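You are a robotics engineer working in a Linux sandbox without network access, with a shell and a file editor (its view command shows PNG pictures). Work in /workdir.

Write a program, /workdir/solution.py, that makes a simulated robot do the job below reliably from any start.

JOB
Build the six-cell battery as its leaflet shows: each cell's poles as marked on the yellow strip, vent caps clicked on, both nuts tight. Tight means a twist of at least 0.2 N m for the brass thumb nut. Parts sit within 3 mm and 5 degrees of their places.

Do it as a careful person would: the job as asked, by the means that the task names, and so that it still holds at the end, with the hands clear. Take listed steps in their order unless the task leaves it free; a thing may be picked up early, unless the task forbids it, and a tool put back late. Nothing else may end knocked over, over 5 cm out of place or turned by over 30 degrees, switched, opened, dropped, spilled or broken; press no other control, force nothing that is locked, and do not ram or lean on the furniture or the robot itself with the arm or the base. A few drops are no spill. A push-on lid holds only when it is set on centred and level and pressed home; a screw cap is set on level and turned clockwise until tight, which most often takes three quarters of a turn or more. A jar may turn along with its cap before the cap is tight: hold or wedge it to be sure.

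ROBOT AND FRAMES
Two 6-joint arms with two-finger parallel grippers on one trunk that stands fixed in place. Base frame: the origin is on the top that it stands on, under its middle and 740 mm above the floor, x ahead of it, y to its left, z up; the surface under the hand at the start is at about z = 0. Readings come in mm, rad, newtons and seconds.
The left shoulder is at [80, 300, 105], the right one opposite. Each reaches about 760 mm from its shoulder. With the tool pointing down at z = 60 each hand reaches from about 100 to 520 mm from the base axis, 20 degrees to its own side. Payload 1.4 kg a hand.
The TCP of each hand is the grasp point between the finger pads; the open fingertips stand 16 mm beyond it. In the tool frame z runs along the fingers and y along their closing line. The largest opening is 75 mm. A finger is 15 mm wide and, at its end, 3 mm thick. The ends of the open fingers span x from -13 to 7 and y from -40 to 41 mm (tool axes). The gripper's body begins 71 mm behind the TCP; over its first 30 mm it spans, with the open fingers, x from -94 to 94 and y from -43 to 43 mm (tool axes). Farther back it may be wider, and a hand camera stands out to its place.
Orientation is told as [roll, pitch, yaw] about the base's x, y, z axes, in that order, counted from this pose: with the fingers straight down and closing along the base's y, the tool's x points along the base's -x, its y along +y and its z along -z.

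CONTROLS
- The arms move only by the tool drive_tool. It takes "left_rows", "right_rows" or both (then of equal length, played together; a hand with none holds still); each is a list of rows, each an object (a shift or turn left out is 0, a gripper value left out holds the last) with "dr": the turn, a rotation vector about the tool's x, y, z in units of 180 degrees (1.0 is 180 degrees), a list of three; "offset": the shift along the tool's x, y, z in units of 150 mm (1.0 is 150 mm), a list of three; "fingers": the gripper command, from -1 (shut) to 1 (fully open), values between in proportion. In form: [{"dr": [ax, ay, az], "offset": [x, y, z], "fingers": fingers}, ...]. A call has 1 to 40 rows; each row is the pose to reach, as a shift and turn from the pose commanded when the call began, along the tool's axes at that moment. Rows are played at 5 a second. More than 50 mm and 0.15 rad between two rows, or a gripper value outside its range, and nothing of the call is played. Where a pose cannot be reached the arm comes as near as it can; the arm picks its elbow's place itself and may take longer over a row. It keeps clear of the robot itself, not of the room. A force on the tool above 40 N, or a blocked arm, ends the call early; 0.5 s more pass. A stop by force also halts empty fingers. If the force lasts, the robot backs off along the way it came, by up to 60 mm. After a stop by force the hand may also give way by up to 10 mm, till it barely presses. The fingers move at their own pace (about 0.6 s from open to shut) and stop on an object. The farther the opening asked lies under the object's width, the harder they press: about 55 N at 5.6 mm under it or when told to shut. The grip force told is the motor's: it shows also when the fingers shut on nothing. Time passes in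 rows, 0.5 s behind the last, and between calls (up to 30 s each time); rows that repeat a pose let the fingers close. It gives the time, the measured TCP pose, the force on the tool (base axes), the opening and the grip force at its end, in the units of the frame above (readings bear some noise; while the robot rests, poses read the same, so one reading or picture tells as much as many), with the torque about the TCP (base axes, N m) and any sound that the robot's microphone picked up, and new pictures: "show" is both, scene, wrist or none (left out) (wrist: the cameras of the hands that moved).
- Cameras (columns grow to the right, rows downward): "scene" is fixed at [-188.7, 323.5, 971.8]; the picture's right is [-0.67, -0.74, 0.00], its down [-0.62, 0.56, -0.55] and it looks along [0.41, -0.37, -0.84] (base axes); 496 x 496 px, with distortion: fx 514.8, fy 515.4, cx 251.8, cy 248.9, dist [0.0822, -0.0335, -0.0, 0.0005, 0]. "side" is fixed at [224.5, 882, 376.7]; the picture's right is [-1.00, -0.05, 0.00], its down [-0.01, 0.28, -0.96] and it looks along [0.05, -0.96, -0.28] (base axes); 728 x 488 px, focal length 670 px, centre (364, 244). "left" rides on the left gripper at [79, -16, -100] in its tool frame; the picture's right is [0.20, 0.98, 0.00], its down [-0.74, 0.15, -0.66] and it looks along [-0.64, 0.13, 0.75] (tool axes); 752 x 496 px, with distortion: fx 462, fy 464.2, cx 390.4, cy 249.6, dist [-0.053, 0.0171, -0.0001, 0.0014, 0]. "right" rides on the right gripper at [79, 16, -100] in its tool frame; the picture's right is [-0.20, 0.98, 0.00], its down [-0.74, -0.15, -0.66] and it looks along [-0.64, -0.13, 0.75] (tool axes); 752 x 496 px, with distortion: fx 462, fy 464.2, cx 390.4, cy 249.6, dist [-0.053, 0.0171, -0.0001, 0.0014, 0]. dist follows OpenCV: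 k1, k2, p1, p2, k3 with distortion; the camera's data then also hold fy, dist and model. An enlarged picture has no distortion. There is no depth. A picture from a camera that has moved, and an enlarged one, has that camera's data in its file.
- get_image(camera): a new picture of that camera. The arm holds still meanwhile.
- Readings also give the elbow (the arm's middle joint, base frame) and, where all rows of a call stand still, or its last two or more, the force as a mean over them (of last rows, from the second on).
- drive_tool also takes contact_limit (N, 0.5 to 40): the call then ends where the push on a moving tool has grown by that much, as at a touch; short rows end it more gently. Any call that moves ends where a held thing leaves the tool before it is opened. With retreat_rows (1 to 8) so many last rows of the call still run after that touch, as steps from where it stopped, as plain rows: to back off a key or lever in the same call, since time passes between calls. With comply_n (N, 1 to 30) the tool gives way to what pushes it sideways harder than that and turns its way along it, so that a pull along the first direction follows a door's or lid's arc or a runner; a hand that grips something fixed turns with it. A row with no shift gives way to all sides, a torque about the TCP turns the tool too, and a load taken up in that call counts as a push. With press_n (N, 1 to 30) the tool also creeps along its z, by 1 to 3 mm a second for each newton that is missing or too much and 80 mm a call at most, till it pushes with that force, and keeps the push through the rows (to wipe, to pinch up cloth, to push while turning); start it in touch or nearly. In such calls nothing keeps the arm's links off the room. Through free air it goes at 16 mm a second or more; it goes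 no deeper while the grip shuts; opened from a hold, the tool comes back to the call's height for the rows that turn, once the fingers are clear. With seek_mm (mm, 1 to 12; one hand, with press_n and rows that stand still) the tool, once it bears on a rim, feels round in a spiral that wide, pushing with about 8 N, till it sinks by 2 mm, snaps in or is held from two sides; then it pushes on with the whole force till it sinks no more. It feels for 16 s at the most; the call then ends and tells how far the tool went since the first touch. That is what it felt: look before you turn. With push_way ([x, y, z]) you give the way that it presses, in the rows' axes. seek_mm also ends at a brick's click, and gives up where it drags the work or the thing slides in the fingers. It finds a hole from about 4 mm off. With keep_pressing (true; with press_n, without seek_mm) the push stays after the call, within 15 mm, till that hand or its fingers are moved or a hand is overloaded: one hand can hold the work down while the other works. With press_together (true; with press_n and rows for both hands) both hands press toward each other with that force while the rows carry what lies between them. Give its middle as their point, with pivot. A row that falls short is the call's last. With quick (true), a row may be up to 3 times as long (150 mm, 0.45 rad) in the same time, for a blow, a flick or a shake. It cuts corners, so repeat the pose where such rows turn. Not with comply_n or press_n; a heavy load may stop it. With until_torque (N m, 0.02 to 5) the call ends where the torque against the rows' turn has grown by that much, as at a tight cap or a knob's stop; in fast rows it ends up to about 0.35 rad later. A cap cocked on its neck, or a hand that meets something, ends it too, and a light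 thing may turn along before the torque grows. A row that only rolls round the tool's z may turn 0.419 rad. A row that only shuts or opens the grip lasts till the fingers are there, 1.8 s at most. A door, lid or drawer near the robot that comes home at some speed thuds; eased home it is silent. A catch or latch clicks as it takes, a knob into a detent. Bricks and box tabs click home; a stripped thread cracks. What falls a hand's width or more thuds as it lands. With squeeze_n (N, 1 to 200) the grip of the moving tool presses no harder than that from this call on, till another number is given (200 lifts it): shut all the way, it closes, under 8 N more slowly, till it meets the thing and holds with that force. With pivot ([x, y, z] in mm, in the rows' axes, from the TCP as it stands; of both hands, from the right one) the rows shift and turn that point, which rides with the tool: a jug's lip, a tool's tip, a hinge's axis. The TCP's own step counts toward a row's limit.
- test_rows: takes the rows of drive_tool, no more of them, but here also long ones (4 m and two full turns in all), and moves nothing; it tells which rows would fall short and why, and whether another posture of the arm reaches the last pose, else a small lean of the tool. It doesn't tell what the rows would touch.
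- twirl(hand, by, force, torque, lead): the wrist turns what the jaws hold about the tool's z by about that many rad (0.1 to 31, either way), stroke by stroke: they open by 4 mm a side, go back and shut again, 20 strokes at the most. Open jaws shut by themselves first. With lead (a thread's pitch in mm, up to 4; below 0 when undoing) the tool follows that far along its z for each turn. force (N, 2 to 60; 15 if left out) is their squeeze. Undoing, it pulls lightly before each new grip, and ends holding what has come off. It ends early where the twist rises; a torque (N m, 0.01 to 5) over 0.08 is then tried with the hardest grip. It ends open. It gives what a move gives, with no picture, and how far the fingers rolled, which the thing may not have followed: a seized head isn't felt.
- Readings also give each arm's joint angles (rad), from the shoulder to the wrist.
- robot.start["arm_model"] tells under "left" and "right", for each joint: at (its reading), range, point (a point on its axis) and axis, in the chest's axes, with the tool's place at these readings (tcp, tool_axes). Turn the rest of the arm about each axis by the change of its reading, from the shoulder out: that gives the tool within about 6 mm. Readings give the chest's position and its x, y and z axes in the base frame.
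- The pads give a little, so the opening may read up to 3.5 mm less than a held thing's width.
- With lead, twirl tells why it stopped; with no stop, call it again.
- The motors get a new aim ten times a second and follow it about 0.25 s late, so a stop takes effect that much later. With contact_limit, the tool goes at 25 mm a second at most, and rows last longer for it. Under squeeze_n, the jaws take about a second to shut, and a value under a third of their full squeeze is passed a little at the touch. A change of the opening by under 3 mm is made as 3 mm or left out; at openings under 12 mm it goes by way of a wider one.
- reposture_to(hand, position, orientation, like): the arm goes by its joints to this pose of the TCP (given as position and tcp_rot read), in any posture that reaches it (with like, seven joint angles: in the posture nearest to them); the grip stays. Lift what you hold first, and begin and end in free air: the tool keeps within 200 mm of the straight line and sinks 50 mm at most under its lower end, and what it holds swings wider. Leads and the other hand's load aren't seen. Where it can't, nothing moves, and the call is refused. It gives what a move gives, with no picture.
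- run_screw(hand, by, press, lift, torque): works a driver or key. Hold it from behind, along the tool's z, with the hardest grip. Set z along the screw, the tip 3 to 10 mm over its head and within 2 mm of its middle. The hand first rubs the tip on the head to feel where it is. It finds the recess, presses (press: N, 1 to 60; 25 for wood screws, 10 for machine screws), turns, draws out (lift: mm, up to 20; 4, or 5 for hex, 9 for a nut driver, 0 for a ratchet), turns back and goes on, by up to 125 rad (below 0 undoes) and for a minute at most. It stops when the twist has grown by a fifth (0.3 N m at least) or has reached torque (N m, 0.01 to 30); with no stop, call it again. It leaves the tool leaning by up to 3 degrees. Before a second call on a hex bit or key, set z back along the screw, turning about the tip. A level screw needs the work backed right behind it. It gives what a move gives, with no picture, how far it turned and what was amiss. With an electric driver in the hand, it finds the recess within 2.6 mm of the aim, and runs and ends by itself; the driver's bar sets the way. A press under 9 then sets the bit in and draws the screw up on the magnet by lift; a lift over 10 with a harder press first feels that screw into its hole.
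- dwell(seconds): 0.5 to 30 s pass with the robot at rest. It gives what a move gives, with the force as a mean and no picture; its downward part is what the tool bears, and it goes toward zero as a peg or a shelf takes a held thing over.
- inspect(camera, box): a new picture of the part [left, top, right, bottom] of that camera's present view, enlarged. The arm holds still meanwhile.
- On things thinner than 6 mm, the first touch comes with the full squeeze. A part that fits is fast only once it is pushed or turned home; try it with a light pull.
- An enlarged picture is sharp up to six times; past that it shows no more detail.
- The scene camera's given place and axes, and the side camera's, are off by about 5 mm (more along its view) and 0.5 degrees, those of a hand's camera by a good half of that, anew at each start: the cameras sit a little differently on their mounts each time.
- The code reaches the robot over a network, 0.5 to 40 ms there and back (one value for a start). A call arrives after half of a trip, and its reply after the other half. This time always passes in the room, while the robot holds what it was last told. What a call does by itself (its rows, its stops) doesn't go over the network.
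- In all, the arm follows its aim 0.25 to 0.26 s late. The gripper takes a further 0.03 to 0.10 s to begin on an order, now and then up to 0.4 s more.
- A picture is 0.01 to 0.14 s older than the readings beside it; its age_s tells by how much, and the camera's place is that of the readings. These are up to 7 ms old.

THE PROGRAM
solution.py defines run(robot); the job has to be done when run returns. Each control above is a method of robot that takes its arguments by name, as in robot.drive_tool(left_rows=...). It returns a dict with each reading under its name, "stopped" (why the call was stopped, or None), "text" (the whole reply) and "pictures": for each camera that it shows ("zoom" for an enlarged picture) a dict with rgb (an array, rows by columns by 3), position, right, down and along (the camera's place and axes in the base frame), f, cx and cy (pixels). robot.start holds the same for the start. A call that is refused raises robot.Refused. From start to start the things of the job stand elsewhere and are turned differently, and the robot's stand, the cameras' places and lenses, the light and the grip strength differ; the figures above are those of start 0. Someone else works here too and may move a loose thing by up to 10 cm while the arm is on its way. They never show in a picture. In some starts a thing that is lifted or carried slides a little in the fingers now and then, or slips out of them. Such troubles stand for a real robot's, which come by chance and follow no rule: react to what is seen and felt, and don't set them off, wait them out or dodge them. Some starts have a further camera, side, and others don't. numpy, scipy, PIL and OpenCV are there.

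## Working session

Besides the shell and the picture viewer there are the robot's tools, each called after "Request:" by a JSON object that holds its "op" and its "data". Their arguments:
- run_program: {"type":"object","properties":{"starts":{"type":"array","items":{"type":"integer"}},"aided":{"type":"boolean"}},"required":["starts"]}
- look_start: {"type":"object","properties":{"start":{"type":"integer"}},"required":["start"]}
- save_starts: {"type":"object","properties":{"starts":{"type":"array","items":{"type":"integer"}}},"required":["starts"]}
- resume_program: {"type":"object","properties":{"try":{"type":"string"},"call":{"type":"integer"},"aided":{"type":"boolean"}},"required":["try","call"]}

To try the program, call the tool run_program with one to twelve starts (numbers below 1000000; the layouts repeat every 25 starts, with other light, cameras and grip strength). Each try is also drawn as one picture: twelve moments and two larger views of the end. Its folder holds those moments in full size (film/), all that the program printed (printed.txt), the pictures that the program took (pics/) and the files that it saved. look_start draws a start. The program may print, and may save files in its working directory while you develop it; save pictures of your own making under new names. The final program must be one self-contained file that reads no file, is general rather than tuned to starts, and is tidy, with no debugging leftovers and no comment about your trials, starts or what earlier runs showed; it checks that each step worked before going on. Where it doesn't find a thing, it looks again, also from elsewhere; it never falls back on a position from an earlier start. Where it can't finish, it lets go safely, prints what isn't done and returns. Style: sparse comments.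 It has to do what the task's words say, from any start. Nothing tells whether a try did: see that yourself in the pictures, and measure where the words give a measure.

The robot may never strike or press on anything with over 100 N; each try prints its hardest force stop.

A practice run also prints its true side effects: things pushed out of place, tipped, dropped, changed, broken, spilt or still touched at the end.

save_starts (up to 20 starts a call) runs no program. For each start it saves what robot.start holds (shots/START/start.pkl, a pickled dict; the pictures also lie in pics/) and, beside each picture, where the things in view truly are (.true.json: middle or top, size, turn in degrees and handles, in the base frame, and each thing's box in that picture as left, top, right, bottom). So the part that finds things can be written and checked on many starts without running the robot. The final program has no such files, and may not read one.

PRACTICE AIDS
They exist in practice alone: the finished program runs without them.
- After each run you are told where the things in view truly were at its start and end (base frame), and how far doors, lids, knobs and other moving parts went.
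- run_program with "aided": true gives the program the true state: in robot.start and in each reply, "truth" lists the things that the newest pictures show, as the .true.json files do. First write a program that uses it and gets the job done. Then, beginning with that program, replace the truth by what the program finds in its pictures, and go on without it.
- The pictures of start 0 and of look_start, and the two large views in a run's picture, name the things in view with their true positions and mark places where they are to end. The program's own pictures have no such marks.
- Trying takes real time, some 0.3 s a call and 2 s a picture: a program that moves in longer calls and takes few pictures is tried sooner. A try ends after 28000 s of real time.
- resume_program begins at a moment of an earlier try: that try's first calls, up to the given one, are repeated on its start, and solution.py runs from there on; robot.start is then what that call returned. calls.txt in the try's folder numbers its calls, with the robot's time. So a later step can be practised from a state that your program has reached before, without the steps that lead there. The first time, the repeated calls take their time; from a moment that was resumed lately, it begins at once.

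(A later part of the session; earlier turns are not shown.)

```bash
cd /workdir && cat src/50_arm.py src/60_world.py
```

```text
# ---------------------------------------------------------------- one arm

PARK = np.array([0, -0.9, 2.1, 1.3, 0, 0])


class Arm:
    """Where an arm truly is, as learnt from pictures, and how far its joints trail their commands."""
    STIFF = np.array([80, 80, 80, 10, 10, 10]) * 1000.0
    SLACK = spread(0.5, 0.15)
    MIDDLE = np.array([0, 0.2, 1.3, 1.1, 0, 0])

    def __init__(self, belief, start, name):
        self.name, self.side = name, 1 if name == 'left' else -1
        self.chain = Chain(start['arm_model'][name], start['chest position'])
        self.stand = Frame(belief, pose(self.chain.base), spread((6, 6, 3), (0.7, 0.7, 0.3)))
        self.bend = Numbers(belief, np.diag(np.r_[0.008, 0.008, 0.008, 0.04, 0.04, 0.05, [0.004] * 6] ** 2))
        self.tip = Frame(belief, np.eye(4), spread((0.4, 0.4, 1), 0.15))
        self.slack = Frame(belief, np.eye(4), self.SLACK)
        self.mount = Frame(belief, camera_mount(self.side), spread(2.6, 0.25))
        self.body = hand_balls(self.side)
        self.band = np.array([6, 15, 14, 13, 11, 10]) * 1e-3
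        self.bias = np.zeros(6)
        self.q, self.held, self.opening, self.gripped, self.adrift = None, None, 75.0, 0.0, False
        self.read(start)
        self.aimed, self.rest, self.perched = self.q.copy(), PARK, [PARK]

    def read(self, reply):
        get = lambda key: reply[f'{self.name}_{key}']
        roll, pitch, yaw = get('tcp_rot')
        q = self.chain.solve(pose(get('position'), spin(2, yaw) @ spin(1, pitch) @ spin(0, roll) @ DOWN))[0]
        rough = self.chain.joints(get('joint angles'))
        q = q if abs(q - rough).max() < 0.02 else rough
        if self.q is not None and abs(q - self.q).max() > 2e-4:
            keep = np.exp(-norm(q - self.q) / 0.6 - 0.15)
            self.slack.fade(keep)
            self.slack.T = nudge(keep * nudge_of(self.slack.T))
            self.slack.loosen((1 - keep ** 2) * self.SLACK)
        self.q, self.width = q, get('grip_width')
        self.posture = dict(hand=self.name, position=get('position'), orientation=get('tcp_rot'), like=get('joint angles'))
        self.force, self.torque = np.array(get('wrist_force')), np.array(get('wrist_torque'))

    def bent(self, q):
        return self.bend.value[:6] + self.bend.value[6:] * (q - self.MIDDLE)

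    def links(self, q):
        points, T = self.chain.links(q + self.bent(q))
        stand = self.stand.T @ pose(-self.chain.base)
        return move(stand, points), stand @ T @ self.tip.T @ self.slack.T

    def where(self, q=None):
        return self.links(self.q if q is None else q)[1]

    def solve(self, T):
        q, room = self.chain.solve(pose(self.chain.base) @ inv(self.stand.T) @ T @ inv(self.tip.T @ self.slack.T))
        inside = self.chain.room(q)
        q = q - self.bent(q)
        return q, np.minimum(self.chain.room(q), np.where(room < inside, room, 9))

    def guess(self):
        q = self.q + self.bent(self.q)
        J = self.chain.jacobian(q)
        joints = Guess(self.chain.tool(q), np.c_[J, J * (self.q - self.MIDDLE)] @ self.bend.A)
        return self.stand.guess() @ pose(-self.chain.base) @ joints @ self.tip.guess() @ self.slack.guess()

    def camera(self):
        return self.guess() @ self.mount.guess()

    def balls(self, q, opening):
        """Balls that fill the hand and then the arm, for each row of joint angles: middles and radii."""
        q = np.atleast_2d(q)
        points, T = self.links(q)
        hand = np.vstack([FINGER_BALLS, FINGER_BALLS * (1, -1, 1, 1), self.body])
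        spreading = np.repeat([Y, -Y, 0 * Y], [len(FINGER_BALLS), len(FINGER_BALLS), len(self.body)], 0)
        shoulder, elbow, wrist, knuckle = points[:, :, None]
        ahead = lambda a: (spin(2, q[:, 0]) @ spin(1, a) @ -X)[:, None]
        crank, motor = elbow + 60 * ahead(q[:, 1] + q[:, 2]), ahead(q[:, 1:4].sum(1))
        t = np.linspace(0, 1, 6)[:, None]
        parts = [carry(T, hand[:, :3] + np.reshape(opening, (-1, 1, 1)) / 2 * spreading), knuckle + 62 * motor,
                 (2 * knuckle + wrist) / 3 + 35 * motor, crank + t * (wrist - crank), shoulder + t * (elbow - shoulder)]
        return np.concatenate(parts, 1), np.r_[hand[:, 3], 39, 40, 46, 40, 38, 38, 38, 43, 45, 38, 35, 35, 38, 44]

    def strain(self, q, force, point=np.zeros(3)):
        """How far the commands must lead the joints for a force (N, base axes) at a point of the tool."""
        local = self.chain.tool(q)[:3, :3].T @ force
        return self.chain.jacobian(q).T @ np.r_[local, np.cross(point, local)] / self.STIFF

    def sag(self, q):
        if self.held is None:
            return self.bias
        return self.bias + self.strain(q, Z * WEIGHT[self.held.kind], move(self.held.T, self.held.shape.middle))

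    def commands(self, Q):
        """Commands that lead a run of joint angles by each joint's friction."""
        lead, rows = np.clip(self.aimed - self.q - self.sag(self.q), -self.band, self.band), []
        for before, q in zip([self.q, *Q], Q):
            lead = np.clip(lead + 4 * (q - before), -self.band, self.band)
            rows.append(q + self.sag(q) + lead)
        return np.array(rows)

    def learn_friction(self, moved):
        way = np.sign(moved) * (abs(moved) > 0.003)
        miss = np.clip(self.aimed - self.q - self.sag(self.q) - way * self.band, -0.012, 0.012) * abs(way)
        self.bias = self.bias + 0.3 * miss
        self.band = np.clip(self.band + 0.12 * way * miss, 0.003, 0.03)
        self.adrift |= abs(self.bias).max() > 0.022

    def rows(self, C):
        here = inv(self.chain.tool(self.aimed))
        steps = [nudge_of(here @ T) for T in self.chain.tool(C)]
        fingers = float(np.clip(self.opening / 37.5 - 1, -1, 1))
        return [dict(offset=(s[:3] / 150).tolist(), dr=(s[3:] / np.pi).tolist(), fingers=fingers) for s in steps]

    def lengths(self, Q):
        """The way along rows of joint angles, counted in rows at full speed."""
        T = self.chain.tool(Q)
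        cos = (np.einsum('nij,nij->n', T[1:, :3, :3], T[:-1, :3, :3]) - 1) / 2
        mm, rad = norm(np.diff(T[:, :3, 3], axis=0)), np.arccos(np.clip(cos, -1, 1))
        return np.r_[0, np.cumsum(np.maximum.reduce([mm / 42, rad / 0.13, abs(np.diff(Q, axis=0)).max(1) / 0.17]))]

    def dense(self, Q, step):
        Q = np.vstack([np.linspace(a, b, 6, endpoint=False) for a, b in zip(Q, Q[1:])] + [Q[-1]])
        s = self.lengths(Q)
        return between(np.linspace(0, s[-1], 2 + int(s[-1] / step)), s, Q)

    def paced(self, Q, speed):
        """A path from here, cut into rows, gentle at both ends."""
        Q = self.dense(np.vstack([self.q, Q]), 0.05)
        s = self.lengths(Q)
        for n in range(2, 999):
            steps = np.minimum(np.minimum(0.3 * np.arange(1, n + 1), 0.1 * 1.8 ** np.arange(n)[::-1]), speed)
            if steps.sum() >= s[-1]:
                return between(np.cumsum(steps) * s[-1] / steps.sum(), s, Q)

    def playable(self, C):
        """Commands with rows put in where a step is too long."""
        C = np.vstack([self.aimed, C])
        while (long := np.nonzero(np.diff(self.lengths(C)) > 1.1)[0]).size:
            C = np.insert(C, long + 1, (C[long] + C[long + 1]) / 2, 0)
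        return C[1:]

    def levelled(self, Q):
        """A path with the wrist turned so that the held part stays as upright as at its ends."""
        v = spin(2, Q[:, 5]) @ (DOWN @ self.held.T[:3, 2])
        pitch = np.pi - np.arctan2(v[:, 0], norm(v[:, 1:])) - Q[:, 1] - Q[:, 2]
        level = np.clip(np.c_[pitch, np.arctan2(v[:, 1], v[:, 2])], self.chain.low[3:5] + 0.05, self.chain.high[3:5] - 0.05)
        ends = (Q[:, 3:5] - level)[[0, -1]]
        return np.c_[Q[:, :3], level + np.linspace(*ends, len(Q)), Q[:, 5]]

    def column(self, parts, grasps, rises):
        """Joint angles that hold parts at heights over their poses, leaning outward as little as reach demands.

        Returns the angles and the leans (inf: out of reach), by part and height."""
        T = np.repeat((parts @ grasps)[:, None], len(rises), 1)
        T[..., 2, 3] += rises
        pivot = parts[:, None, :3, 3] + np.outer(rises, Z)
        out = T[..., :3, 3] - T[..., :3, :3] @ self.chain.TIP - self.chain.base
        facing = spin(2, np.arctan2(out[..., 1], out[..., 0]))
        Q, leans = np.zeros(T.shape[:2] + (6,)), np.full(T.shape[:2], np.inf)
        for angle in np.r_[0:12:1.5, 12:50:3] * DEG:
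            left = np.isinf(leans)
            if left.any():
                R, Tl = facing[left] @ turn(-Y * angle) @ facing[left].swapaxes(1, 2), T[left]
                Tl[:, :3, 3] -= pivot[left]
                Tl[:, :3] = R @ Tl[:, :3]
                Tl[:, :3, 3] += pivot[left]
                Q[left], room = self.solve(Tl)
                leans[left] = np.where(room > 0.035, angle, np.inf)
        return Q, leans


# ---------------------------------------------------------------- the table and what stands on it

COUNT = dict(leaflet=1, carrier=1, cell=6, cover=1, link=5, cap=6, nut=2)
WEIGHT = dict(cell=1.5, cover=0.8, link=0.2, cap=0.02, nut=0.5)
# To find a part: its telling stuff, the least area of that (mm2), turns to try, how far to look round it, in what steps.
CLUES = dict(leaflet=(PAPER, 9000, np.arange(-24, 25, 8), (70, 130), 14), carrier=(BLUE, 2500, np.arange(0, 180, 8), (100, 20), 10),
             cell=(RED, 120, np.arange(0, 360, 20), (8, 8), 4), cover=(BLACK, 450, np.arange(0, 180, 9), (30, 6), 6),
             link=(ORANGE, 90, np.arange(0, 180, 15), (5, 5), 2.5), cap=(YELLOW, 60, [0], (4, 4), 2),
             nut=(BRASS, 100, [0], (8, 8), 2))
# How a part that has fallen over can lie on the table: the axes that it tips about, and the angles.
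FALLEN = dict(cell=([X, -X, Y, -Y], [90]), cap=([Y], [90, 180]), nut=([Y], [47, 90, 180]), link=([X], [90, 180]), cover=([X], [120]))


def tipped(kind, angles):
    return [SHAPES[kind].laid(axis, deg) for deg in angles for axis in FALLEN[kind][0][:4 if deg else 1]]


def corners(box):
    return np.array([(x, y, z) for x in box[[0, 3]] for y in box[[1, 4]] for z in box[[2, 5]]])


class Thing(Frame):
    """A part. Its pose counts from its holder: a hand, another part, or (None) the table."""

    def __init__(self, belief, kind, T, cov):
        super().__init__(belief, T, cov)
        self.kind, self.shape, self.holder, self.lost, self.fit = kind, SHAPES[kind], None, False, None
        self.failures = self.moves = self.sightings = self.misses = 0

    def guess(self):
        return super().guess() if self.holder is None else self.holder.guess() @ super().guess()

    def where(self):
        return self.T if self.holder is None else self.holder.where() @ self.T

    def pass_to(self, holder):
        self.become(self.guess() if holder is None else holder.guess().inv() @ self.guess())
        self.holder = holder

    def middle(self):
        return move(self.where(), self.shape.middle)

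    def fallen(self):
        return lean(self.where()) > 20 * DEG

    def resting(self, mm, deg, up=0.05, tilt=0.05):
        """The covariance of a part that may have slid and turned on the table."""
        A = adjoint(inv(self.where()) @ pose(self.middle()))
        return A @ spread((mm, mm, up), (tilt, tilt, deg)) @ A.T

    def sliding(self, mm, deg):
        """The covariance of a held part that may have slid between the fingers."""
        A = adjoint(inv(self.T) @ pose(6 * Z))
        return A @ spread((mm, 1, mm), (3, deg, 3)) @ A.T


class Floor:
    """Which squares of the table have been seen bare, or covered by something that is no part."""
    STEP, ORIGIN = 10.0, np.array([-90.0, -900])

    def __init__(self):
        self.grid = np.dstack([np.moveaxis(np.indices((88, 180)), 0, -1) * self.STEP + self.ORIGIN, np.zeros((88, 180))])
        self.votes, self.searched = np.zeros((88, 180)), np.zeros((2, 88, 180))
        self.lo, self.hi = np.array([-999, -440.0]), np.array([600, 440.0])
        self.survey()

    def at(self, layer, P):
        i = np.clip(np.rint((P[..., :2] - self.ORIGIN) / self.STEP), 0, np.array(layer.shape) - 1).astype(int)
        return layer[i[..., 0], i[..., 1]]

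    def inside(self, mm):
        return ((self.grid[..., :2] > self.lo + mm) & (self.grid[..., :2] < self.hi - mm)).all(-1)

    def near(self, thing, mm):
        middle, size, angle = cv2.minAreaRect(np.float32(move(thing.where(), thing.shape.bulk)[:, :2]))
        P = move(inv(flat(*middle, angle * DEG)), self.grid)[..., :2]
        return norm(np.maximum(abs(P) - np.array(size) / 2, 0)) < mm

    def take(self, view, eye, unhidden):
        P = move(inv(eye), self.grid)
        uv, coarse = view.pixels(P), norm(P) / view.focal[0]
        seen = (P[..., 2] > 30) & (view.at(unhidden, uv) > 0) & (norm(P) < 4 * eye[2, 3]) & (coarse < 6)
        t = tint(view.at(view.rgb, uv))
        wood = (abs(t[..., 0] - 0.225) < 0.06) & (abs(t[..., 1] - 0.47) < 0.115) & (t[..., 2] > -1.1)
        self.votes = np.clip(self.votes + seen * np.where(wood, 1.5, -1), -2, 3)
        free = cv2.erode(unhidden, np.ones((15, 15)))
        for searched, height in zip(self.searched, (10, LID)):
            P = move(inv(eye), self.grid + height * Z)
            sharp = np.clip(1.9 - norm(P) / view.focal[0], 0, 1) * np.clip(2 * (eye[2, 3] - height) / norm(P), 0, 1)
            searched += (P[..., 2] > 30) * view.at(free, view.pixels(P)) * sharp
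        self.survey()

    def survey(self):
        """The table's bounds, beyond which walls may stand, and the heights to keep above."""
        bare = cv2.morphologyEx(np.uint8(self.votes > 0), cv2.MORPH_OPEN, np.ones((3, 3)))
        _, patch, stats, _ = cv2.connectedComponentsWithStats(cv2.dilate(bare, np.ones((7, 7))))
        bare = bare & (stats[patch, 4] > 500)
        if bare.sum() > 500:
            xs, ys = np.nonzero(bare.sum(1) > 7)[0], np.nonzero(bare.sum(0) > 7)[0]
            self.lo[1], self.hi = min(self.grid[0, ys[0], 1] - 4, -440), np.maximum(self.grid[xs[-1], ys[-1], :2] + 4, (600, 440))
        covered = np.uint8(self.inside(15) & (self.votes < 0) & (self.grid[..., 0] > 180))
        solid = cv2.morphologyEx(covered, cv2.MORPH_OPEN, np.ones((5, 5)))
        self.height = np.where(solid, 100 + 20 * cv2.distanceTransform(solid, cv2.DIST_L2, 3), 0)
        self.apart = np.minimum(cv2.distanceTransform(1 - solid, cv2.DIST_L2, 5), 99) * self.STEP - 5
        self.height = cv2.dilate(self.height, np.ones((9, 9)))


class World:
    def __init__(self, belief):
        self.belief, self.things, self.floor, self.upsets = belief, [], Floor(), []
        self.strip, self.marks = 0.0, np.zeros((2, 6))
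        self.scales = {kind: Numbers(belief, np.eye(1) * (0.15 / shape.size) ** 2) for kind, shape in SHAPES.items()}
        self.scales['link'].shift(0.008)

    def all(self, kind):
        return [t for t in self.things if t.kind == kind and not t.lost]

    def loose(self, kind):
        return [t for t in self.all(kind) if t.holder is None]

    def missing(self):
        return [kind for kind, count in COUNT.items() if len(self.all(kind)) < count]

    def shown(self):
        return [t for t in self.things if not t.lost and not getattr(t.holder, 'lost', False)]

    def forget(self, thing):
        thing.lost = True
        if thing.sightings > 2:
            self.upsets.append((thing.middle()[:2], 250))
        self.floor.searched[:, self.floor.near(thing, 110)] = 0
        if thing.kind != 'carrier':
            self.things.remove(thing)
            thing.drop()

    def upset(self, place):
        """Whether things hereabouts may have fallen over."""
        return any(norm(place[:2] - middle) < radius for middle, radius in self.upsets)

    def others(self, eye, but=None):
        return [(t.shape, inv(eye) @ t.where()) for t in self.shown() if t is not but]

    def fit(self, view, camera, thing, extra=0):
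        eye = camera()
        guess = eye.inv() @ thing.guess()
        sight, scale = move(guess.T, thing.shape.key), self.scales[thing.kind]
        far, ray = norm(sight), np.r_[sight @ guess.T[:3, :3], 0, 0, 0]
        guess = Guess(pose(scale.value * sight) @ guess.T, guess.A + np.outer(ray, scale.A))
        blur = spread(far / 900, 0.08 + far / 3000) + np.outer(ray, ray) * (0.2 * far / view.focal[0] / thing.shape.size) ** 2
        fit = Fit(view, thing.shape, guess.T, self.belief.cov(guess) + blur + extra, self.others(eye.T, thing))
        fit.guess, fit.blur = guess, blur
        fit.good = fit.count >= 20 and fit.surprise < 40 and fit.score > min(0.42 + 0.006 * fit.surprise, 0.52)
        return fit

    def accept(self, thing, fit):
        self.belief.learn(fit.guess, fit.shift, fit.info, fit.blur)
        thing.fit, thing.misses, thing.sightings = fit, 0, thing.sightings + 1

    def see(self, view, camera, most=9, wanted=()):
        """Fits the known things that show. Returns those that fitted and those that are plainly not there."""
        eye, sizes = inv(camera().T), {}
        for thing in self.shown():
            thing.fit = None
            uv = view.pixels(move(eye @ thing.where(), thing.shape.edges[::5, :3]))
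            shows = view.at(view.clear, uv) > 0
            if (shows.mean() > 0.1 or thing in wanted and shows.sum() > 3) and (thing.kind != 'leaflet' or view.fixed):
                sizes[thing] = norm(np.ptp(uv[shows], axis=0)) * (1.5 if thing.kind == 'carrier' else 1)
        chosen = sorted(sizes, key=lambda t: (t not in wanted, -sizes[t]))[:most]
        good, failed = [], []
        for thing in sorted(chosen, key=lambda t: (t.kind == 'leaflet', -sizes[t])):
            if sizes[thing] > 14:
                fit = self.fit(view, camera, thing)
                (good if fit.good else failed).append(thing)
                if fit.good:
                    self.accept(thing, fit)
        gone = []
        for thing in failed:
            fit = self.fit(view, camera, thing)
            ways = ([thing.resting(7, 8 if thing.shape.size < 100 else 3)] if thing.holder is None else
                    [thing.sliding(3, 8), thing.sliding(8, 18)] if isinstance(thing.holder, Arm) else [])
            for wider in ways:
                if not fit.good and fit.share > 0.3:
                    wide = self.fit(view, camera, thing, wider)
                    if wide.good and wide.score > max(0.6, fit.score + 0.1):
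                        thing.loosen(wider)
                        fit = wide
            if fit.good:
                self.accept(thing, fit)
                good.append(thing)
            elif fit.share > 0.5 and sizes[thing] > 20:
                thing.misses += 1
                gone += [thing] * bool(fit.score < 0.36 or thing.misses > 3)
        return good, gone

    def find(self, view, camera, kinds):
        """Looks for parts that aren't known yet, wherever their colour shows. A cell that lies may show its black end alone."""
        found, clues = [], [(kind, *CLUES[kind][:2]) for kind in kinds] + [('cell', BLACK, 200)] * ('cell' in kinds)
        for kind, stuff, least in clues:
            weight = view.like(stuff)
            if kind in ('leaflet', 'carrier'):
                weight = cv2.morphologyEx(weight, cv2.MORPH_CLOSE, np.ones((5, 5)))
            for uv, area in sorted(zip(*view.spots(weight, 12)), key=lambda spot: -spot[1])[:14 * (len(self.belief.free) > 11)]:
                eye, ray = camera().T, view.rays(uv)
                down = -(eye[:3, :3] @ ray)[2]
                far = (eye[2, 3] - SHAPES[kind].key[2]) / max(down, 1e-3)
                place, area = move(eye, ray * far), area * (far / view.focal[0]) ** 2
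                upset = kind in FALLEN and kind in self.missing() and self.upset(place)
                if down < 0.25 or far < 40 or area < least / (1 + upset) or norm(place[:2]) > 950 or place[0] > 740:
                    continue
                if stuff != CLUES[kind][0] and not upset:
                    continue
                likely = kind in self.missing() and min([norm(t.middle() - place) for t in self.shown()], default=0) < 350 or kind == 'carrier'
                if kind != 'leaflet' and (far > (0.8, 1.6)[bool(likely)] * view.focal[0] * (1 + SHAPES[kind].size / 40) or area > 25 * least):
                    continue
                first, explained = np.inf, False
                for other in self.shown():
                    T = inv(eye) @ other.where()
                    (depth,), (made_of,) = other.shape.cast(inv(T)[:3, 3], ray[None] @ T[:3, :3], -1.5)
                    alike = made_of == stuff or other.kind == kind and other.fit and other.fit.score > 0.6
                    explained |= depth < far + 400 if alike else depth < far + 8 and (made_of == PAPER or not upset)
                    first = min(first, depth)
                if explained:
                    continue
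                thing = self.try_out(view, camera, kind, stuff, ray, upset, max(eye[2, 3] - first * down, 0))
                if thing:
                    found.append(self.enter(thing))
                    if COUNT[kind] == 1:
                        break
        return found

    def placings(self, view, eye, kind, stuff, ray, rests, height):
        """Poses on that ray in which a part's colours match the picture, the best first."""
        shape, (yaws, reach, step) = SHAPES[kind], CLUES[kind][2:]
        near = [(s, T) for s, T in self.others(eye) if norm(np.cross(ray, move(T, s.middle))) < s.size + 2 * shape.size]
        shifts = np.mgrid[-reach[0]:reach[0] + 1:step, -reach[1]:reach[1] + 1:step].reshape(2, -1).T
        way, tries = eye[:3, :3] @ ray, []

        def onto_ray(yaw, rest, key):
            T = flat(0, 0, yaw * DEG, height)
            key = move(T @ rest, key)
            T[:2, 3] = (eye[:3, 3] + way * (key[2] - eye[2, 3]) / way[2] - key)[:2]
            return T

        for rest in rests:
            lying = kind in FALLEN and lean(rest) > 0
            for yaw in np.arange(0, 360, np.diff(yaws)[0] if len(yaws) > 1 else 30) if lying and (len(yaws) > 1 or lean(rest) < 3) else yaws:
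                T = onto_ray(yaw, rest, shape.key)
                line = Outline(view, shape, inv(eye) @ T @ rest, near, 100, cut=False)
                if len(line.P) > 15 and (line.inner == stuff).sum() > 2 * lying - 1:
                    T = onto_ray(yaw, rest, line.P[line.inner == stuff].mean(0)) if lying else T
                    uv, n, _ = line.project(view, inv(eye) @ T @ rest)
                    spots = view.pixels(move(inv(eye) @ T, move(rest, line.P) + np.c_[shifts, 0 * shifts[:, 0]][:, None]))
                    score = line.match(view, spots, n, max(1.5, 0.6 * step * view.focal[0] / norm(move(T @ rest, shape.key) - eye[:3, 3])))
                    tries += [(score[i], T @ flat(*shifts[i]) @ rest) for i in np.argsort(-score)[:1 + (shape.size > 100)]]
        return [T for score, T in sorted(tries, key=lambda t: -t[0]) if score > 0.4]

    def try_out(self, view, camera, kind, stuff, ray, upset, height, least=0.62):
        """A part on that ray that fits the picture, if any. Where things are upset it may lie, lean, or be at that height."""
        shape, (yaws, _, step), eye = SHAPES[kind], CLUES[kind][2:], camera().T
        groups = [([pose(R=turn(Y * 29 * DEG * (kind == 'leaflet')))], 0, False, 3 if shape.size > 100 else 2)]
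        if upset:
            groups += [([rest], 0, False, 2) for rest in tipped(kind, FALLEN[kind][1])]
            groups += [(tipped(kind, (0, 30, 60, 90, 120, 180)), h, True, 6) for h in {0, height * (height > 4)}]
        thing, best = Thing(self.belief, kind, np.eye(4), np.zeros((6, 6))), None
        for rests, h, loose, count in groups:
            handicap = loose * (0.04 if shape.size > 50 else 0.1)
            tries = self.placings(view, eye, kind, stuff, ray, rests, h)[:count] if least + handicap < 0.9 else []
            while tries:
                thing.T = tries.pop(0)
                turning = 0.6 * np.diff(yaws)[0] if len(yaws) > 1 else 18 if 0 < lean(thing.T) < 3 else 0.1
                cov = thing.resting(1.2 * step, turning, *(8, 15) * loose) + spread(0, (0, kind == 'leaflet', 0))
                thing.restart(thing.T, cov)
                fit = self.fit(view, camera, thing)
                if loose and fit.score > 0.3:
                    thing.restart(eye @ fit.T, cov := cov / 4)
                    fit = self.fit(view, camera, thing)
                lowest = move(eye @ fit.T, shape.edges[:, :3])[:, 2].min()
                if fit.good and fit.share > 0.45 and fit.score - handicap > least and (not loose or -5 < lowest < h + 25):
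                    best, least = (fit, thing.T, cov), fit.score - handicap + 0.01
                    if kind == 'carrier':
                        tries += [eye @ fit.T @ flat(k * PITCH, 0) for k in (-1, 1)]
        if best is None:
            return thing.drop()
        thing.restart(*best[1:])
        self.accept(thing, best[0])
        return thing

    def rethink(self, view, camera, thing):
        """From afar a small part that has fallen over looks like one that stands; a near picture tells."""
        thing.lost, ray = True, unit(move(inv(camera().T), thing.middle()))
        height = move(thing.where(), thing.shape.bulk)[:, 2].min()
        least = max(thing.fit.score + 0.05, 0.62) if thing.fit else 0.62
        other = self.try_out(view, camera, thing.kind, CLUES[thing.kind][0], ray, True, max(height, 0), least)
        thing.lost = False
        if other and other.where()[:3, 2] @ thing.where()[:3, 2] < 0.94:
            self.forget(thing)
            self.enter(other)
        elif other:
            other.drop()

    def enter(self, thing):
        """Adds a newly found part; a known one that it overlaps must have been moved."""
        around = self.floor.near(thing, 15 + 0.6 * min(thing.shape.hi[2], 110))
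        self.floor.votes[around] = np.maximum(self.floor.votes[around], 0)
        same = [t for t in self.things if t.kind == thing.kind]
        if same and thing.kind == 'carrier':
            flip = flat(0, 0, np.pi * (same[0].T[:2, 0] @ thing.T[:2, 0] < 0))
            same[0].become(thing.guess() @ flip)
            same[0].lost, same[0].fit = False, thing.fit
            thing.drop()
            return same[0]
        same.sort(key=lambda other: norm(other.middle() - thing.middle()))
        stale = [other for other in same if other.holder is None and other.fit is None]
        if same and norm(same[0].middle() - thing.middle()) < 0.9 * min(thing.shape.hi - thing.shape.lo):
            if same[0] not in stale or not same[0].misses:
                thing.drop()
                return same[0]
            self.forget(same[0])
        elif stale and len(same) > COUNT[thing.kind]:
            self.forget(stale[0])
        self.things.append(thing)
        return thing

    def unhidden(self, view, eye):
        layer = view.clear.copy()
        for thing in self.shown():
            T, shape = inv(eye) @ thing.where(), thing.shape
            for box in shape.hull if thing.kind in ('carrier', 'cover') else [np.r_[shape.lo, shape.hi]]:
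                view.hide(move(T, corners(box)), 3, layer)
        return layer

    def read_strip(self, view, eye, carrier):
        """Counts on which long side the yellow strip shows, and which of its marks are red."""
        ring = 7.6 * np.array([(1, 0, 1), (1, 0, -1), (-1, 0, 1), (-1, 0, -1)]) / 2 ** 0.5
        xs = (np.arange(6) - 2.5) * PITCH
        for k, side in enumerate((-1, 1)):
            marks = np.c_[xs, np.full(6, 31.6 * side), np.full(6, 25.3)]
            P = move(inv(eye) @ carrier.where(), marks[:, None] + np.r_[ring, 16 * np.array([X, -X])])
            rays = unit(P).reshape(-1, 3)
            depth = np.min([s.cast(inv(T)[:3, 3], rays @ T[:3, :3])[0] for s, T in self.others(eye)], 0).reshape(6, 6)
            facing = -side * unit(P) @ (inv(eye) @ carrier.where())[:3, 1]
            uv = view.pixels(P)
            shows = (depth > norm(P) - 2) & (view.at(view.clear, uv) > 0) & (facing * view.focal[0] / norm(P) > 0.2)
            t = tint(view.at(view.rgb, uv))
            yellow = shows * np.clip((t[..., 1] - 0.5) * 4, -1, 1)
            self.strip -= side * yellow[:, 4:].sum()
            self.marks[k] += (shows * np.clip((t[..., 0] - 0.5) * 4, -1, 1))[:, :4].sum(1) * (yellow[:, 4:].sum() > 0)
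```

```bash
cd /workdir && cat src/70_space.py src/80_rig.py
```

```text
# ---------------------------------------------------------------- keeping clear

class Trouble(Exception):
    """A step went wrong; the job can go on from a fresh look."""


def box_gaps(P, boxes):
    d = np.maximum(boxes[:, :3] - P[:, None], P[:, None] - boxes[:, 3:])
    return (norm(np.maximum(d, 0)) + np.minimum(d.max(-1), 0)).min(1)


def ball_gaps(P, middles, radii):
    return (norm(P[:, None] - middles) - radii).min(1)


class Space:
    FAR, MARGINS, UPRIGHT = 40.0, (18, 13, 10, 8, 5), 26 * DEG
    # What the robot keeps clear of round an arm's base plate.
    FOOT = np.array([[-38, -108, -50, 38, 108, 54.0]])

    def __init__(self, world, arms):
        self.world, self.arms = world, arms
        Q = np.random.default_rng(1).uniform((-2.2, -0.9, 0.6, 0.3, -0.5, -1.9), (2.2, 0.8, 2.3, 1.45, 0.5, 1.9), (20000, 6))
        T = arms[0].chain.tool(Q)
        lowest = carry(T, np.array([(0, 0, 16), (105, 0, -100), (-90, 0, -60)]))[..., 2].min(1)
        self.perches = Q[(lowest > 165) & (T[:, 2, 3] < 380) & (T[:, 2, 2] < -0.45) & ((T @ camera_mount(1))[:, 2, 2] < -0.55)]

    def gaps(self, arm, Q, opening, load=None, skip=None):
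        """Gaps (mm) to the room and to each part, by row of joint angles. load: carried points in the tool's frame."""
        P, r = arm.balls(Q, opening)
        hand, big = len(r) - 14, np.nonzero(r[:-14] > 12.5)[0]
        upper = (norm(P[:, :hand, None] - P[:, None, -6:]) - r[-6:]).min(2)
        foot = box_gaps((abs(P[:, :hand] - arm.chain.base * (1, 1, 0))).reshape(-1, 3), self.FOOT).reshape(len(P), -1)
        found = [(np.minimum(upper, foot) - r[:hand]).min(1) - 5]
        r = r + 4 * (r > 12.5)
        if load is not None:
            P, r = np.concatenate([P, carry(arm.where(np.atleast_2d(Q)), load)], 1), np.r_[r, np.zeros(load.shape[-2])]
        floor = self.world.floor
        walls = np.minimum(P[..., :2] - floor.lo, floor.hi - P[..., :2]).min(-1) - 8
        clutter = np.maximum(floor.at(floor.apart, P), P[..., 2] - floor.at(floor.height, P) + 99 * (floor.at(floor.height, P) == 0))
        found += [(a - r).min(1) for a in (P[..., 2] + 5 * (r < 5), walls, clutter)]

        def near(lo, hi, Pl, measure):
            gap = np.full(P.shape[:2], self.FAR)
            close = (np.maximum(lo - Pl, Pl - hi).max(-1) < r + self.FAR)
            if close.any():
                gap[close] = measure(Pl[close]) - np.broadcast_to(r, close.shape)[close]
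            found.append(gap.min(1))

        other = self.arms[arm is self.arms[0]]
        middles, radii = other.balls(other.rest, other.opening)
        big = np.r_[0, len(FINGER_BALLS), big, hand:hand + 14]
        for middles, radii in ((middles[0, big], radii[big] + 15), (POLE_BALLS[:, :3], POLE_BALLS[:, 3] + 5)):
            near(middles.min(0) - 60, middles.max(0) + 60, P, lambda Pl: ball_gaps(Pl, middles, radii))
        lo, hi = P.min((0, 1)) - 90, P.max((0, 1)) + 90
        for thing in self.world.things:
            T, shape = thing.where(), thing.shape
            middle, doubt = move(T, shape.middle), 7 * (thing.kind == 'leaflet')
            if thing is not skip and thing is not arm.held and np.maximum(lo - middle, middle - hi).max() < shape.size:
                near(shape.lo - doubt, shape.hi + doubt, move(inv(T), P), lambda Pl: box_gaps(Pl, shape.hull) - doubt)
        return np.minimum(np.array(found).T, self.FAR)

    def route(self, arm, goal):
        """A path of joint angles to the goal, high where it can be, and the speed that its clearance allows."""
        load = arm.held and move(arm.held.T, arm.held.shape.skin)
        opening = max(arm.opening, arm.width)
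        wet = arm.held and arm.held.kind == 'cell' and max(lean(arm.where(q) @ arm.held.T) for q in (arm.q, goal)) < 40 * DEG
        ends = self.gaps(arm, np.array([arm.q, goal]), opening, load).min(1) - 1.5
        lowest = np.array([(0, 0, 16)]) if load is None else load
        rng, cruise = np.random.default_rng(2), 20 + (POST_TOP if self.world.all('carrier') else STUD_TOP)

        def lifted(q, back, fold):
            return np.clip(q + (0, -back, fold, -0.5 * fold, 0, 0), arm.chain.low + 0.05, arm.chain.high - 0.05)

        def raised(q, mm):
            up, room = arm.solve(pose(mm * Z) @ arm.where(q))
            return up if room > 0.03 and abs(up - q).max() < 0.8 else q

        def rated(nodes):
            Q = arm.dense(np.array([arm.q, *nodes, goal]), 0.3)
            Q = arm.levelled(Q) if wet else Q
            T, s = arm.where(Q), arm.lengths(Q)
            low = np.maximum(cruise - carry(T, lowest)[..., 2].min(1), 0)
            tipped = np.arccos(np.clip(T[:, 2, :3] @ arm.held.T[:3, 2], -1, 1)) if wet else 0 * s
            if tipped.max() > max(self.UPRIGHT, tipped[0] + 0.01, tipped[-1] + 0.01) or arm.chain.room(Q).min() < min(0.01, arm.chain.room(arm.q)):
                return np.inf, Q, s
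            return s[-1] + 20 * tipped.max() + 0.003 * low[1:] @ norm(np.diff(T[:, :2, 3], axis=0)), Q, s

        lifts = [(0.08, 0), (0.18, 0), (0.3, 0), (0.3, 0.25), (0.5, 0.3), (0.8, 0.7)]
        plain = [[]] + [[lifted(arm.q, *a), lifted(goal, *a)] for a in lifts]
        plain += [[lifted(q, *a)] for a in lifts for q in (arm.q, goal, (arm.q + goal) / 2)]
        for a, b in ((raised(arm.q, mm), raised(goal, mm)) for mm in (35, 80)):
            plain += [[a, lifted(a, *lift), lifted(b, *lift), b] for lift in ((0, 0), (0.15, 0), (0.3, 0.25))]
        ways, gaps = [], {}
        for batch, margin in enumerate(self.MARGINS):
            drawn = [[lifted(arm.q, *rng.uniform(0, 0.25 * batch, 2) * (1, 0.6)) + rng.normal(0, 0.03 * batch, 6),
                      lifted((arm.q + goal) / 2, *rng.uniform(0, 0.3 * batch, 2)) + rng.normal(0, 0.1 * batch, 6),
                      lifted(goal, *rng.uniform(0, 0.25 * batch, 2) * (1, 0.6)) + rng.normal(0, 0.03 * batch, 6)] for _ in range(35)]
            ways += [way for way in map(rated, drawn if batch else plain) if way[0] < np.inf]
            for _, Q, s in sorted(ways, key=lambda way: way[0]):
                if id(Q) not in gaps:
                    gaps[id(Q)] = self.gaps(arm, Q, opening, load).min(1)
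                if (gaps[id(Q)] >= np.minimum(np.minimum(ends[0] + 0.4 * margin * s, ends[1] + 0.4 * margin * (s[-1] - s)), margin)).all():
                    return Q, margin / self.MARGINS[0]
        raise Trouble(f'no free way for the {arm.name} arm')

    def vantages(self, arm, frame, points, weights, facing=None):
        """High postures from which the hand's camera shows these points well, best first, each with what it shows."""
        Q = self.perches[(arm.chain.room(self.perches) > 0.05) & (norm(self.perches[:, None] - arm.perched).min(1) > 0.7)]
        eyes = arm.where(Q) @ arm.mount.T
        rays = points - eyes[:, None, :3, 3]
        P, far = rays @ eyes[:, :3, :3], norm(rays)
        shows = (P[..., 2] > 80) & (frame.at(frame.clear, frame.pixels(P) * 1.08 - 0.08 * frame.centre) > 0) & (far < 640)
        worth = shows * np.minimum(1, (330 / far) ** 1.5)
        if facing is not None:
            worth *= np.clip(-(rays * facing).sum(-1) / far, 0, 0.7)
        worth = worth @ weights * (1 - 0.04 * abs(Q - arm.q).max(1))
        order = np.argsort(-worth)[:150]
        order = order[(self.gaps(arm, Q[order], arm.opening).min(1) > 35) & (worth[order] > 0)]
        return [(worth[i], Q[i], shows[i]) for i in order[:4]]


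# ---------------------------------------------------------------- moving and looking

class Rig:
    JOINT_SETS = (np.arange(1, 64)[:, None] >> np.arange(6)) & 1
    LANDING, LEAST = np.array([2, 2.5, 2.5, 2.5, 2.5, 2.5]) * 1e-3, 0.003

    def __init__(self, robot):
        self.robot, self.belief, self.heard = robot, Belief(), ''
        self.arms = [Arm(self.belief, robot.start, name) for name in ('left', 'right')]
        self.world = World(self.belief)
        self.space = Space(self.world, self.arms)
        self.frames = {name: View(robot.start['pictures'][name]) for name in ('scene', 'left', 'right')}
        for view in self.frames.values():
            view.level(None, view.clear)
        self.woods = {name: view.wood for name, view in self.frames.items()}
        self.scene = Frame(self.belief, self.frames['scene'].given, spread((6, 6, 10), 0.7))

    def drive(self, arm, C, **options):
        C, self.heard = arm.playable(C), ''
        for rows in np.array_split(C, 1 + (len(C) - 1) // 40):
            try:
                reply = self.robot.drive_tool(**{arm.name + '_rows': arm.rows(rows)}, **options)
            except self.robot.Refused as refusal:
                raise Trouble(f'a move was refused: {refusal}')
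            arm.aimed, self.heard = rows[-1], self.heard + reply['text']
            for each in self.arms:
                each.read(reply)
                if reply['stopped']:
                    each.aimed = each.q.copy()
            if reply['stopped']:
                raise Trouble(f'the {arm.name} arm was stopped: {reply["stopped"]}')
            if 'out of reach' in reply['text']:
                arm.aimed, arm.adrift = arm.q + arm.sag(arm.q), True
                raise Trouble(f'the {arm.name} arm fell short of its aim')
        if arm.held and arm.width < arm.gripped - 4:
            raise Trouble(f'the {arm.held.kind} left the fingers')

    def rebase(self, arm):
        """Rows count from the commanded pose. Where that is in doubt, commands the present one anew."""
        if arm.adrift and self.space.gaps(arm, arm.q, arm.width).min() > 8 and arm.solve(arm.where())[1] > 0.04:
            try:
                reply = self.robot.reposture_to(**arm.posture)
            except self.robot.Refused:
                return
            arm.aimed, arm.bias, arm.adrift = arm.q.copy(), np.zeros(6), False
            arm.read(reply)

    def glide(self, arm, Q, speed=1.0, free=True):
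        Q = arm.paced(Q, speed)
        self.drive(arm, arm.commands(np.vstack([Q, Q[-1]])))
        if free:
            arm.learn_friction(Q[-1] - Q[max(len(Q) - 4, 0)])

    def travel(self, arm, goal, speed=1.0, then=np.zeros((0, 6))):
        other = self.arms[arm is self.arms[0]]
        if abs(other.q - other.rest).max() > 0.1:
            rest, arm.rest = arm.rest, arm.q
            try:
                self.travel(other, other.rest)
            finally:
                arm.rest = rest
        self.rebase(arm)
        Q, allowed = self.space.route(arm, goal)
        self.glide(arm, np.vstack([Q, then]), min(speed, allowed))

    def shut(self, arm, squeeze=200):
        arm.opening = 0.0
        self.drive(arm, [arm.aimed] * (2 + int(arm.width / 25) + 2 * (squeeze < 200)), squeeze_n=squeeze)

    def release(self, arm, opening):
        """Takes all strain off the joints and opens the fingers, no wider than there is room for."""
        self.drive(arm, [arm.q + arm.sag(arm.q)])
        arm.opening = min(opening, 75)
        for _ in range(2):
            self.drive(arm, [arm.aimed] * 2)
            if arm.width > arm.opening - 2:
                return
        arm.opening = arm.width - 0.3
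        self.drive(arm, [arm.aimed] * 2)

    def settle(self, arm, goal, point, within, tries=12):
        """Brings a point of the tool to its goal. Joints stick and slip, so as few of them move as will do."""
        push = np.zeros(6)
        for left in range(tries, -1, -1):
            T, q = arm.where(), arm.q
            miss = np.r_[move(goal, point) - move(T, point), turn_of(goal @ inv(T))] / within
            if norm(miss) < 1 + 0.6 * (1 - left / max(tries, 1)) or not left:
                return norm(miss) < 1.6
            J = adjoint(pose(-T[:3, :3] @ point, T[:3, :3])) @ arm.chain.jacobian(q) / within[:, None]
            Js = J * self.JOINT_SETS[:, None]
            steps = np.linalg.solve(Js.swapaxes(1, 2) @ Js + 30 * np.eye(6), (miss @ Js)[..., None])[..., 0]
            steps = np.sign(steps) * np.maximum(abs(steps), self.LEAST) * self.JOINT_SETS
            steps = np.clip(steps, np.minimum(arm.chain.low + 0.02 - q, 0), np.maximum(arm.chain.high - 0.02 - q, 0))
            step = steps[np.argmin(norm(miss - steps @ J.T) ** 2 + self.JOINT_SETS @ (norm(J.T) * self.LANDING) ** 2)]
            way, rest = np.sign(step), q + arm.sag(q)
            aim = np.where(way, rest + step + way * (arm.band + push), (rest + arm.aimed) / 2)
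            aim = np.clip(aim, arm.chain.low + 0.002, arm.chain.high - 0.002)
            self.drive(arm, [aim + way * np.clip(0.009 - abs(step), 0, 1), aim])
            stuck = (way != 0) & (abs(arm.q - q) < 0.0015)
            push = np.where(stuck, push + 0.003, push * (way == 0))
            arm.learn_friction((arm.q - q) * abs(way))

    def picture(self, arm=None, box=None, fingers=False):
        """A view through that arm's camera, or the scene camera, with the robot taken out."""
        name = arm.name if arm else 'scene'
        reply = self.robot.inspect(camera=name, box=box) if box else self.robot.get_image(camera=name)
        view, eye = View(reply['pictures']['zoom' if box else name], not arm), arm.camera().T if arm else self.scene.T
        if arm and not fingers:
            self.hide_hand(view, arm)
        self.hide_robot(view, eye, arm)
        view.level(self.woods[name], self.world.unhidden(view, eye))
        if not box:
            self.woods[name] = view.wood
        return view

    def hide_robot(self, view, eye, but=None):
        for arm in self.arms:
            if arm is not but:
                P, r = arm.balls(arm.q, arm.width)
                view.hide_balls(move(inv(eye), P[0]), r + 3 + 7 * (r > 12.5))
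        view.hide_balls(move(inv(eye), POLE_BALLS[:, :3]), POLE_BALLS[:, 3] + 5)

    def hide_hand(self, view, arm):
        view.hide(np.array([(x, y, 100) for x in (-200, 200) for y in (35.5, 200)], float))
        for side in (-1, 1):
            for piece in FINGER_PIECES:
                view.hide(move(inv(arm.mount.T), (piece + (0, arm.width / 2, 0)) * (1, side, 1)), 3)

    def take_in(self, view, camera, wanted=(), most=7, seek=True):
        """Updates the world by one picture, and returns the parts that fitted."""
        world = self.world
        good, gone = world.see(view, camera, most, wanted)
        for thing in gone:
            if thing.holder is None and thing.kind != 'leaflet':
                world.forget(thing)
        for thing in wanted[:1]:
            if seek and thing in world.loose(getattr(thing, 'kind', None)) and thing.shape.size < 50 and world.upset(thing.middle()):
                world.rethink(view, camera, thing)
        if seek:
            kinds = [kind for kind in COUNT if kind in world.missing() or (COUNT[kind] > 1 and world.loose(kind))]
            good += world.find(view, camera, kinds)
            world.floor.take(view, camera().T, world.unhidden(view, camera().T))
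            for carrier in world.all('carrier'):
                if carrier.fit:
                    world.read_strip(view, camera().T, carrier)
        return good

    def look(self, arm, *wanted, most=7, seek=True):
        return self.take_in(self.picture(arm), arm.camera, wanted, most, seek)

    def overlook(self, points, *wanted, detail=1.15, seek=True):
        """Looks at these points through the scene camera, in enlarged parts of about that many pixels a millimetre."""
        frame, good = self.frames['scene'], []
        frame.clear[2:-2, 2:-2] = 1
        self.hide_robot(frame, self.scene.T)
        P = move(inv(self.scene.T), points)
        uv = frame.pixels(P)
        left = frame.at(frame.clear, uv) > 0
        while left.sum() > len(points) // 100:
            half = frame.size / 2 * min(1, frame.focal[0] / np.median(P[left, 2]) / detail)
            middles = np.clip(np.r_[uv[left][::1 + left.sum() // 300], [uv[left].mean(0)]][::-1], half, frame.size - half)
            inside = (abs(uv - middles[:, None]) < half - 0.1 * half * (abs(middles[:, None] - frame.size / 2) < frame.size / 2 - half - 1)).all(-1) & left
            best = inside.sum(1).argmax()
            if not inside[best].any():
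                break
            view = self.picture(box=[int(v) for v in np.r_[middles[best] - half, middles[best] + half]])
            good += self.take_in(view, self.scene.guess, wanted, 30, seek)
            left &= ~inside[best]
        return good

    def view_from_above(self, arms, points, weights, facing=None, wanted=()):
        """Takes the best free hand over these points for a look; returns which of them it was to show."""
        options = [(worth * (1 - 0.15 * (abs(arm.q - arm.rest).max() < 0.1)), arm, q, shows) for arm in arms if not arm.held
                   for worth, q, shows in self.space.vantages(arm, self.frames[arm.name], points, weights, facing)]
        for _, arm, q, shows in sorted(options, key=lambda option: -option[0]):
            try:
                self.space.route(arm, q)
            except Trouble:
                continue
            arm.opening = 40.0
            self.travel(arm, q)
            arm.perched = [q, *arm.perched[:8]]
            self.look(arm, *wanted, most=10)
            return shows
        return np.ones(len(points), bool)

    def wake(self):
        """Lifts both hands clear, and finds how their cameras sit by the fingers in view."""
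        for arm in self.arms:
            up = np.clip(arm.chain.solve(pose(25 * Z) @ arm.chain.tool(arm.q))[0], arm.chain.low + 0.03, arm.chain.high - 0.03)
            self.glide(arm, [up, np.r_[up[0], -0.1, 1.45, 1.3, 0, up[5]]])
            for opening, q in ((62.0, np.r_[0, -0.3, 1.6, 1.3, 0, 0]), (40.0, PARK)):
                arm.opening = opening
                self.glide(arm, [q])
                view, guess, blur = self.picture(arm, fingers=True), arm.mount.guess().inv(), spread(0.1, 0.05)
                view.clear[412:] = 0
                fit = Fit(view, finger_shape(arm.width), guess.T, self.belief.cov(guess) + blur)
                if fit.score > 0.55:
                    self.belief.learn(guess, fit.shift, fit.info, blur)
            self.hide_hand(view, arm)
            self.frames[arm.name] = view

    def table(self):
        """Which squares of the table could hold a part."""
        floor = self.world.floor
        reach = np.min([norm(floor.grid[..., :2] - arm.chain.base[:2]) for arm in self.arms], 0)
        return floor.inside(-90) & (reach < 680) & (floor.grid[..., 0] > -50) & (floor.grid[..., 1] < 620)

    def explore(self, done, looks=16):
        """Looks about, from above and through the scene camera, till done() holds."""
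        world, floor = self.world, self.world.floor
        tried = np.ones(floor.votes.shape)
        for n in range(looks):
            if done():
                return True
            tall = int('cell' in world.missing() and not world.upsets)
            if n == 6:
                world.upsets += [(middle, 1000) for middle, _ in world.upsets[-1:]]
            apart = np.min([norm(floor.grid - t.where()[:3, 3]) for t in world.shown() if t.kind != 'leaflet'] + [200 + 0 * tried], 0)
            weights = self.table() * tried * np.exp(-1.2 * floor.searched[tall] - np.maximum(apart - 100, 0) / 40)
            weights *= np.where((floor.votes < 0) & (floor.apart < 15), 0.2, 1) * np.where(floor.inside(0), 1, 0.3)
            for middle, _ in world.upsets[-3:]:
                weights += 3 * self.table() * tried ** 2 * np.exp(-(norm(floor.grid[..., :2] - middle) / 110) ** 2)
            for thing in world.shown():
                weights[floor.near(thing, 12)] = 0
            some = np.zeros(tried.shape, bool)
            some[n % 3::3, n // 3 % 3::3] = True
            some &= weights >= max(np.sort(weights[some])[-250], 1e-9)
            shown = np.zeros(some.shape, np.uint8)
            shown[some] = self.view_from_above(self.arms, floor.grid[some] + (10, LID)[tall] * Z, weights[some])
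            tried *= np.where(cv2.dilate(shown, np.ones((3, 3))), 0.5, 1)
            if n % 5 == 2 and not done():
                self.overlook(floor.grid[self.table() & (apart < 190) & ((floor.searched[tall] < 1) | (n > 2))])
        return done()

    def survey(self):
        world = self.world
        self.wake()
        self.take_in(self.picture(), self.scene.guess)
        self.overlook(world.floor.grid[self.table()])
        for arm in self.arms:
            seen = {}
            for _ in range(3):
                marks = [(t, move(t.where(), (x, 0, 20))) for t in world.shown() if t.kind != 'leaflet'
                         for x in ((-130, -45, 45, 130) if t.kind == 'carrier' else [0])]
                if marks:
                    weights = np.array([(2 if t.kind in ('cell', 'carrier') else 1) * 0.5 ** seen.get(t, 0) for t, _ in marks])
                    self.view_from_above([arm], np.array([p for _, p in marks]), weights)
                    seen = {t: seen.get(t, 0) + (t.fit is not None) for t in world.shown()}
        self.explore(lambda: not {'carrier', 'cell'} & set(world.missing()))
```

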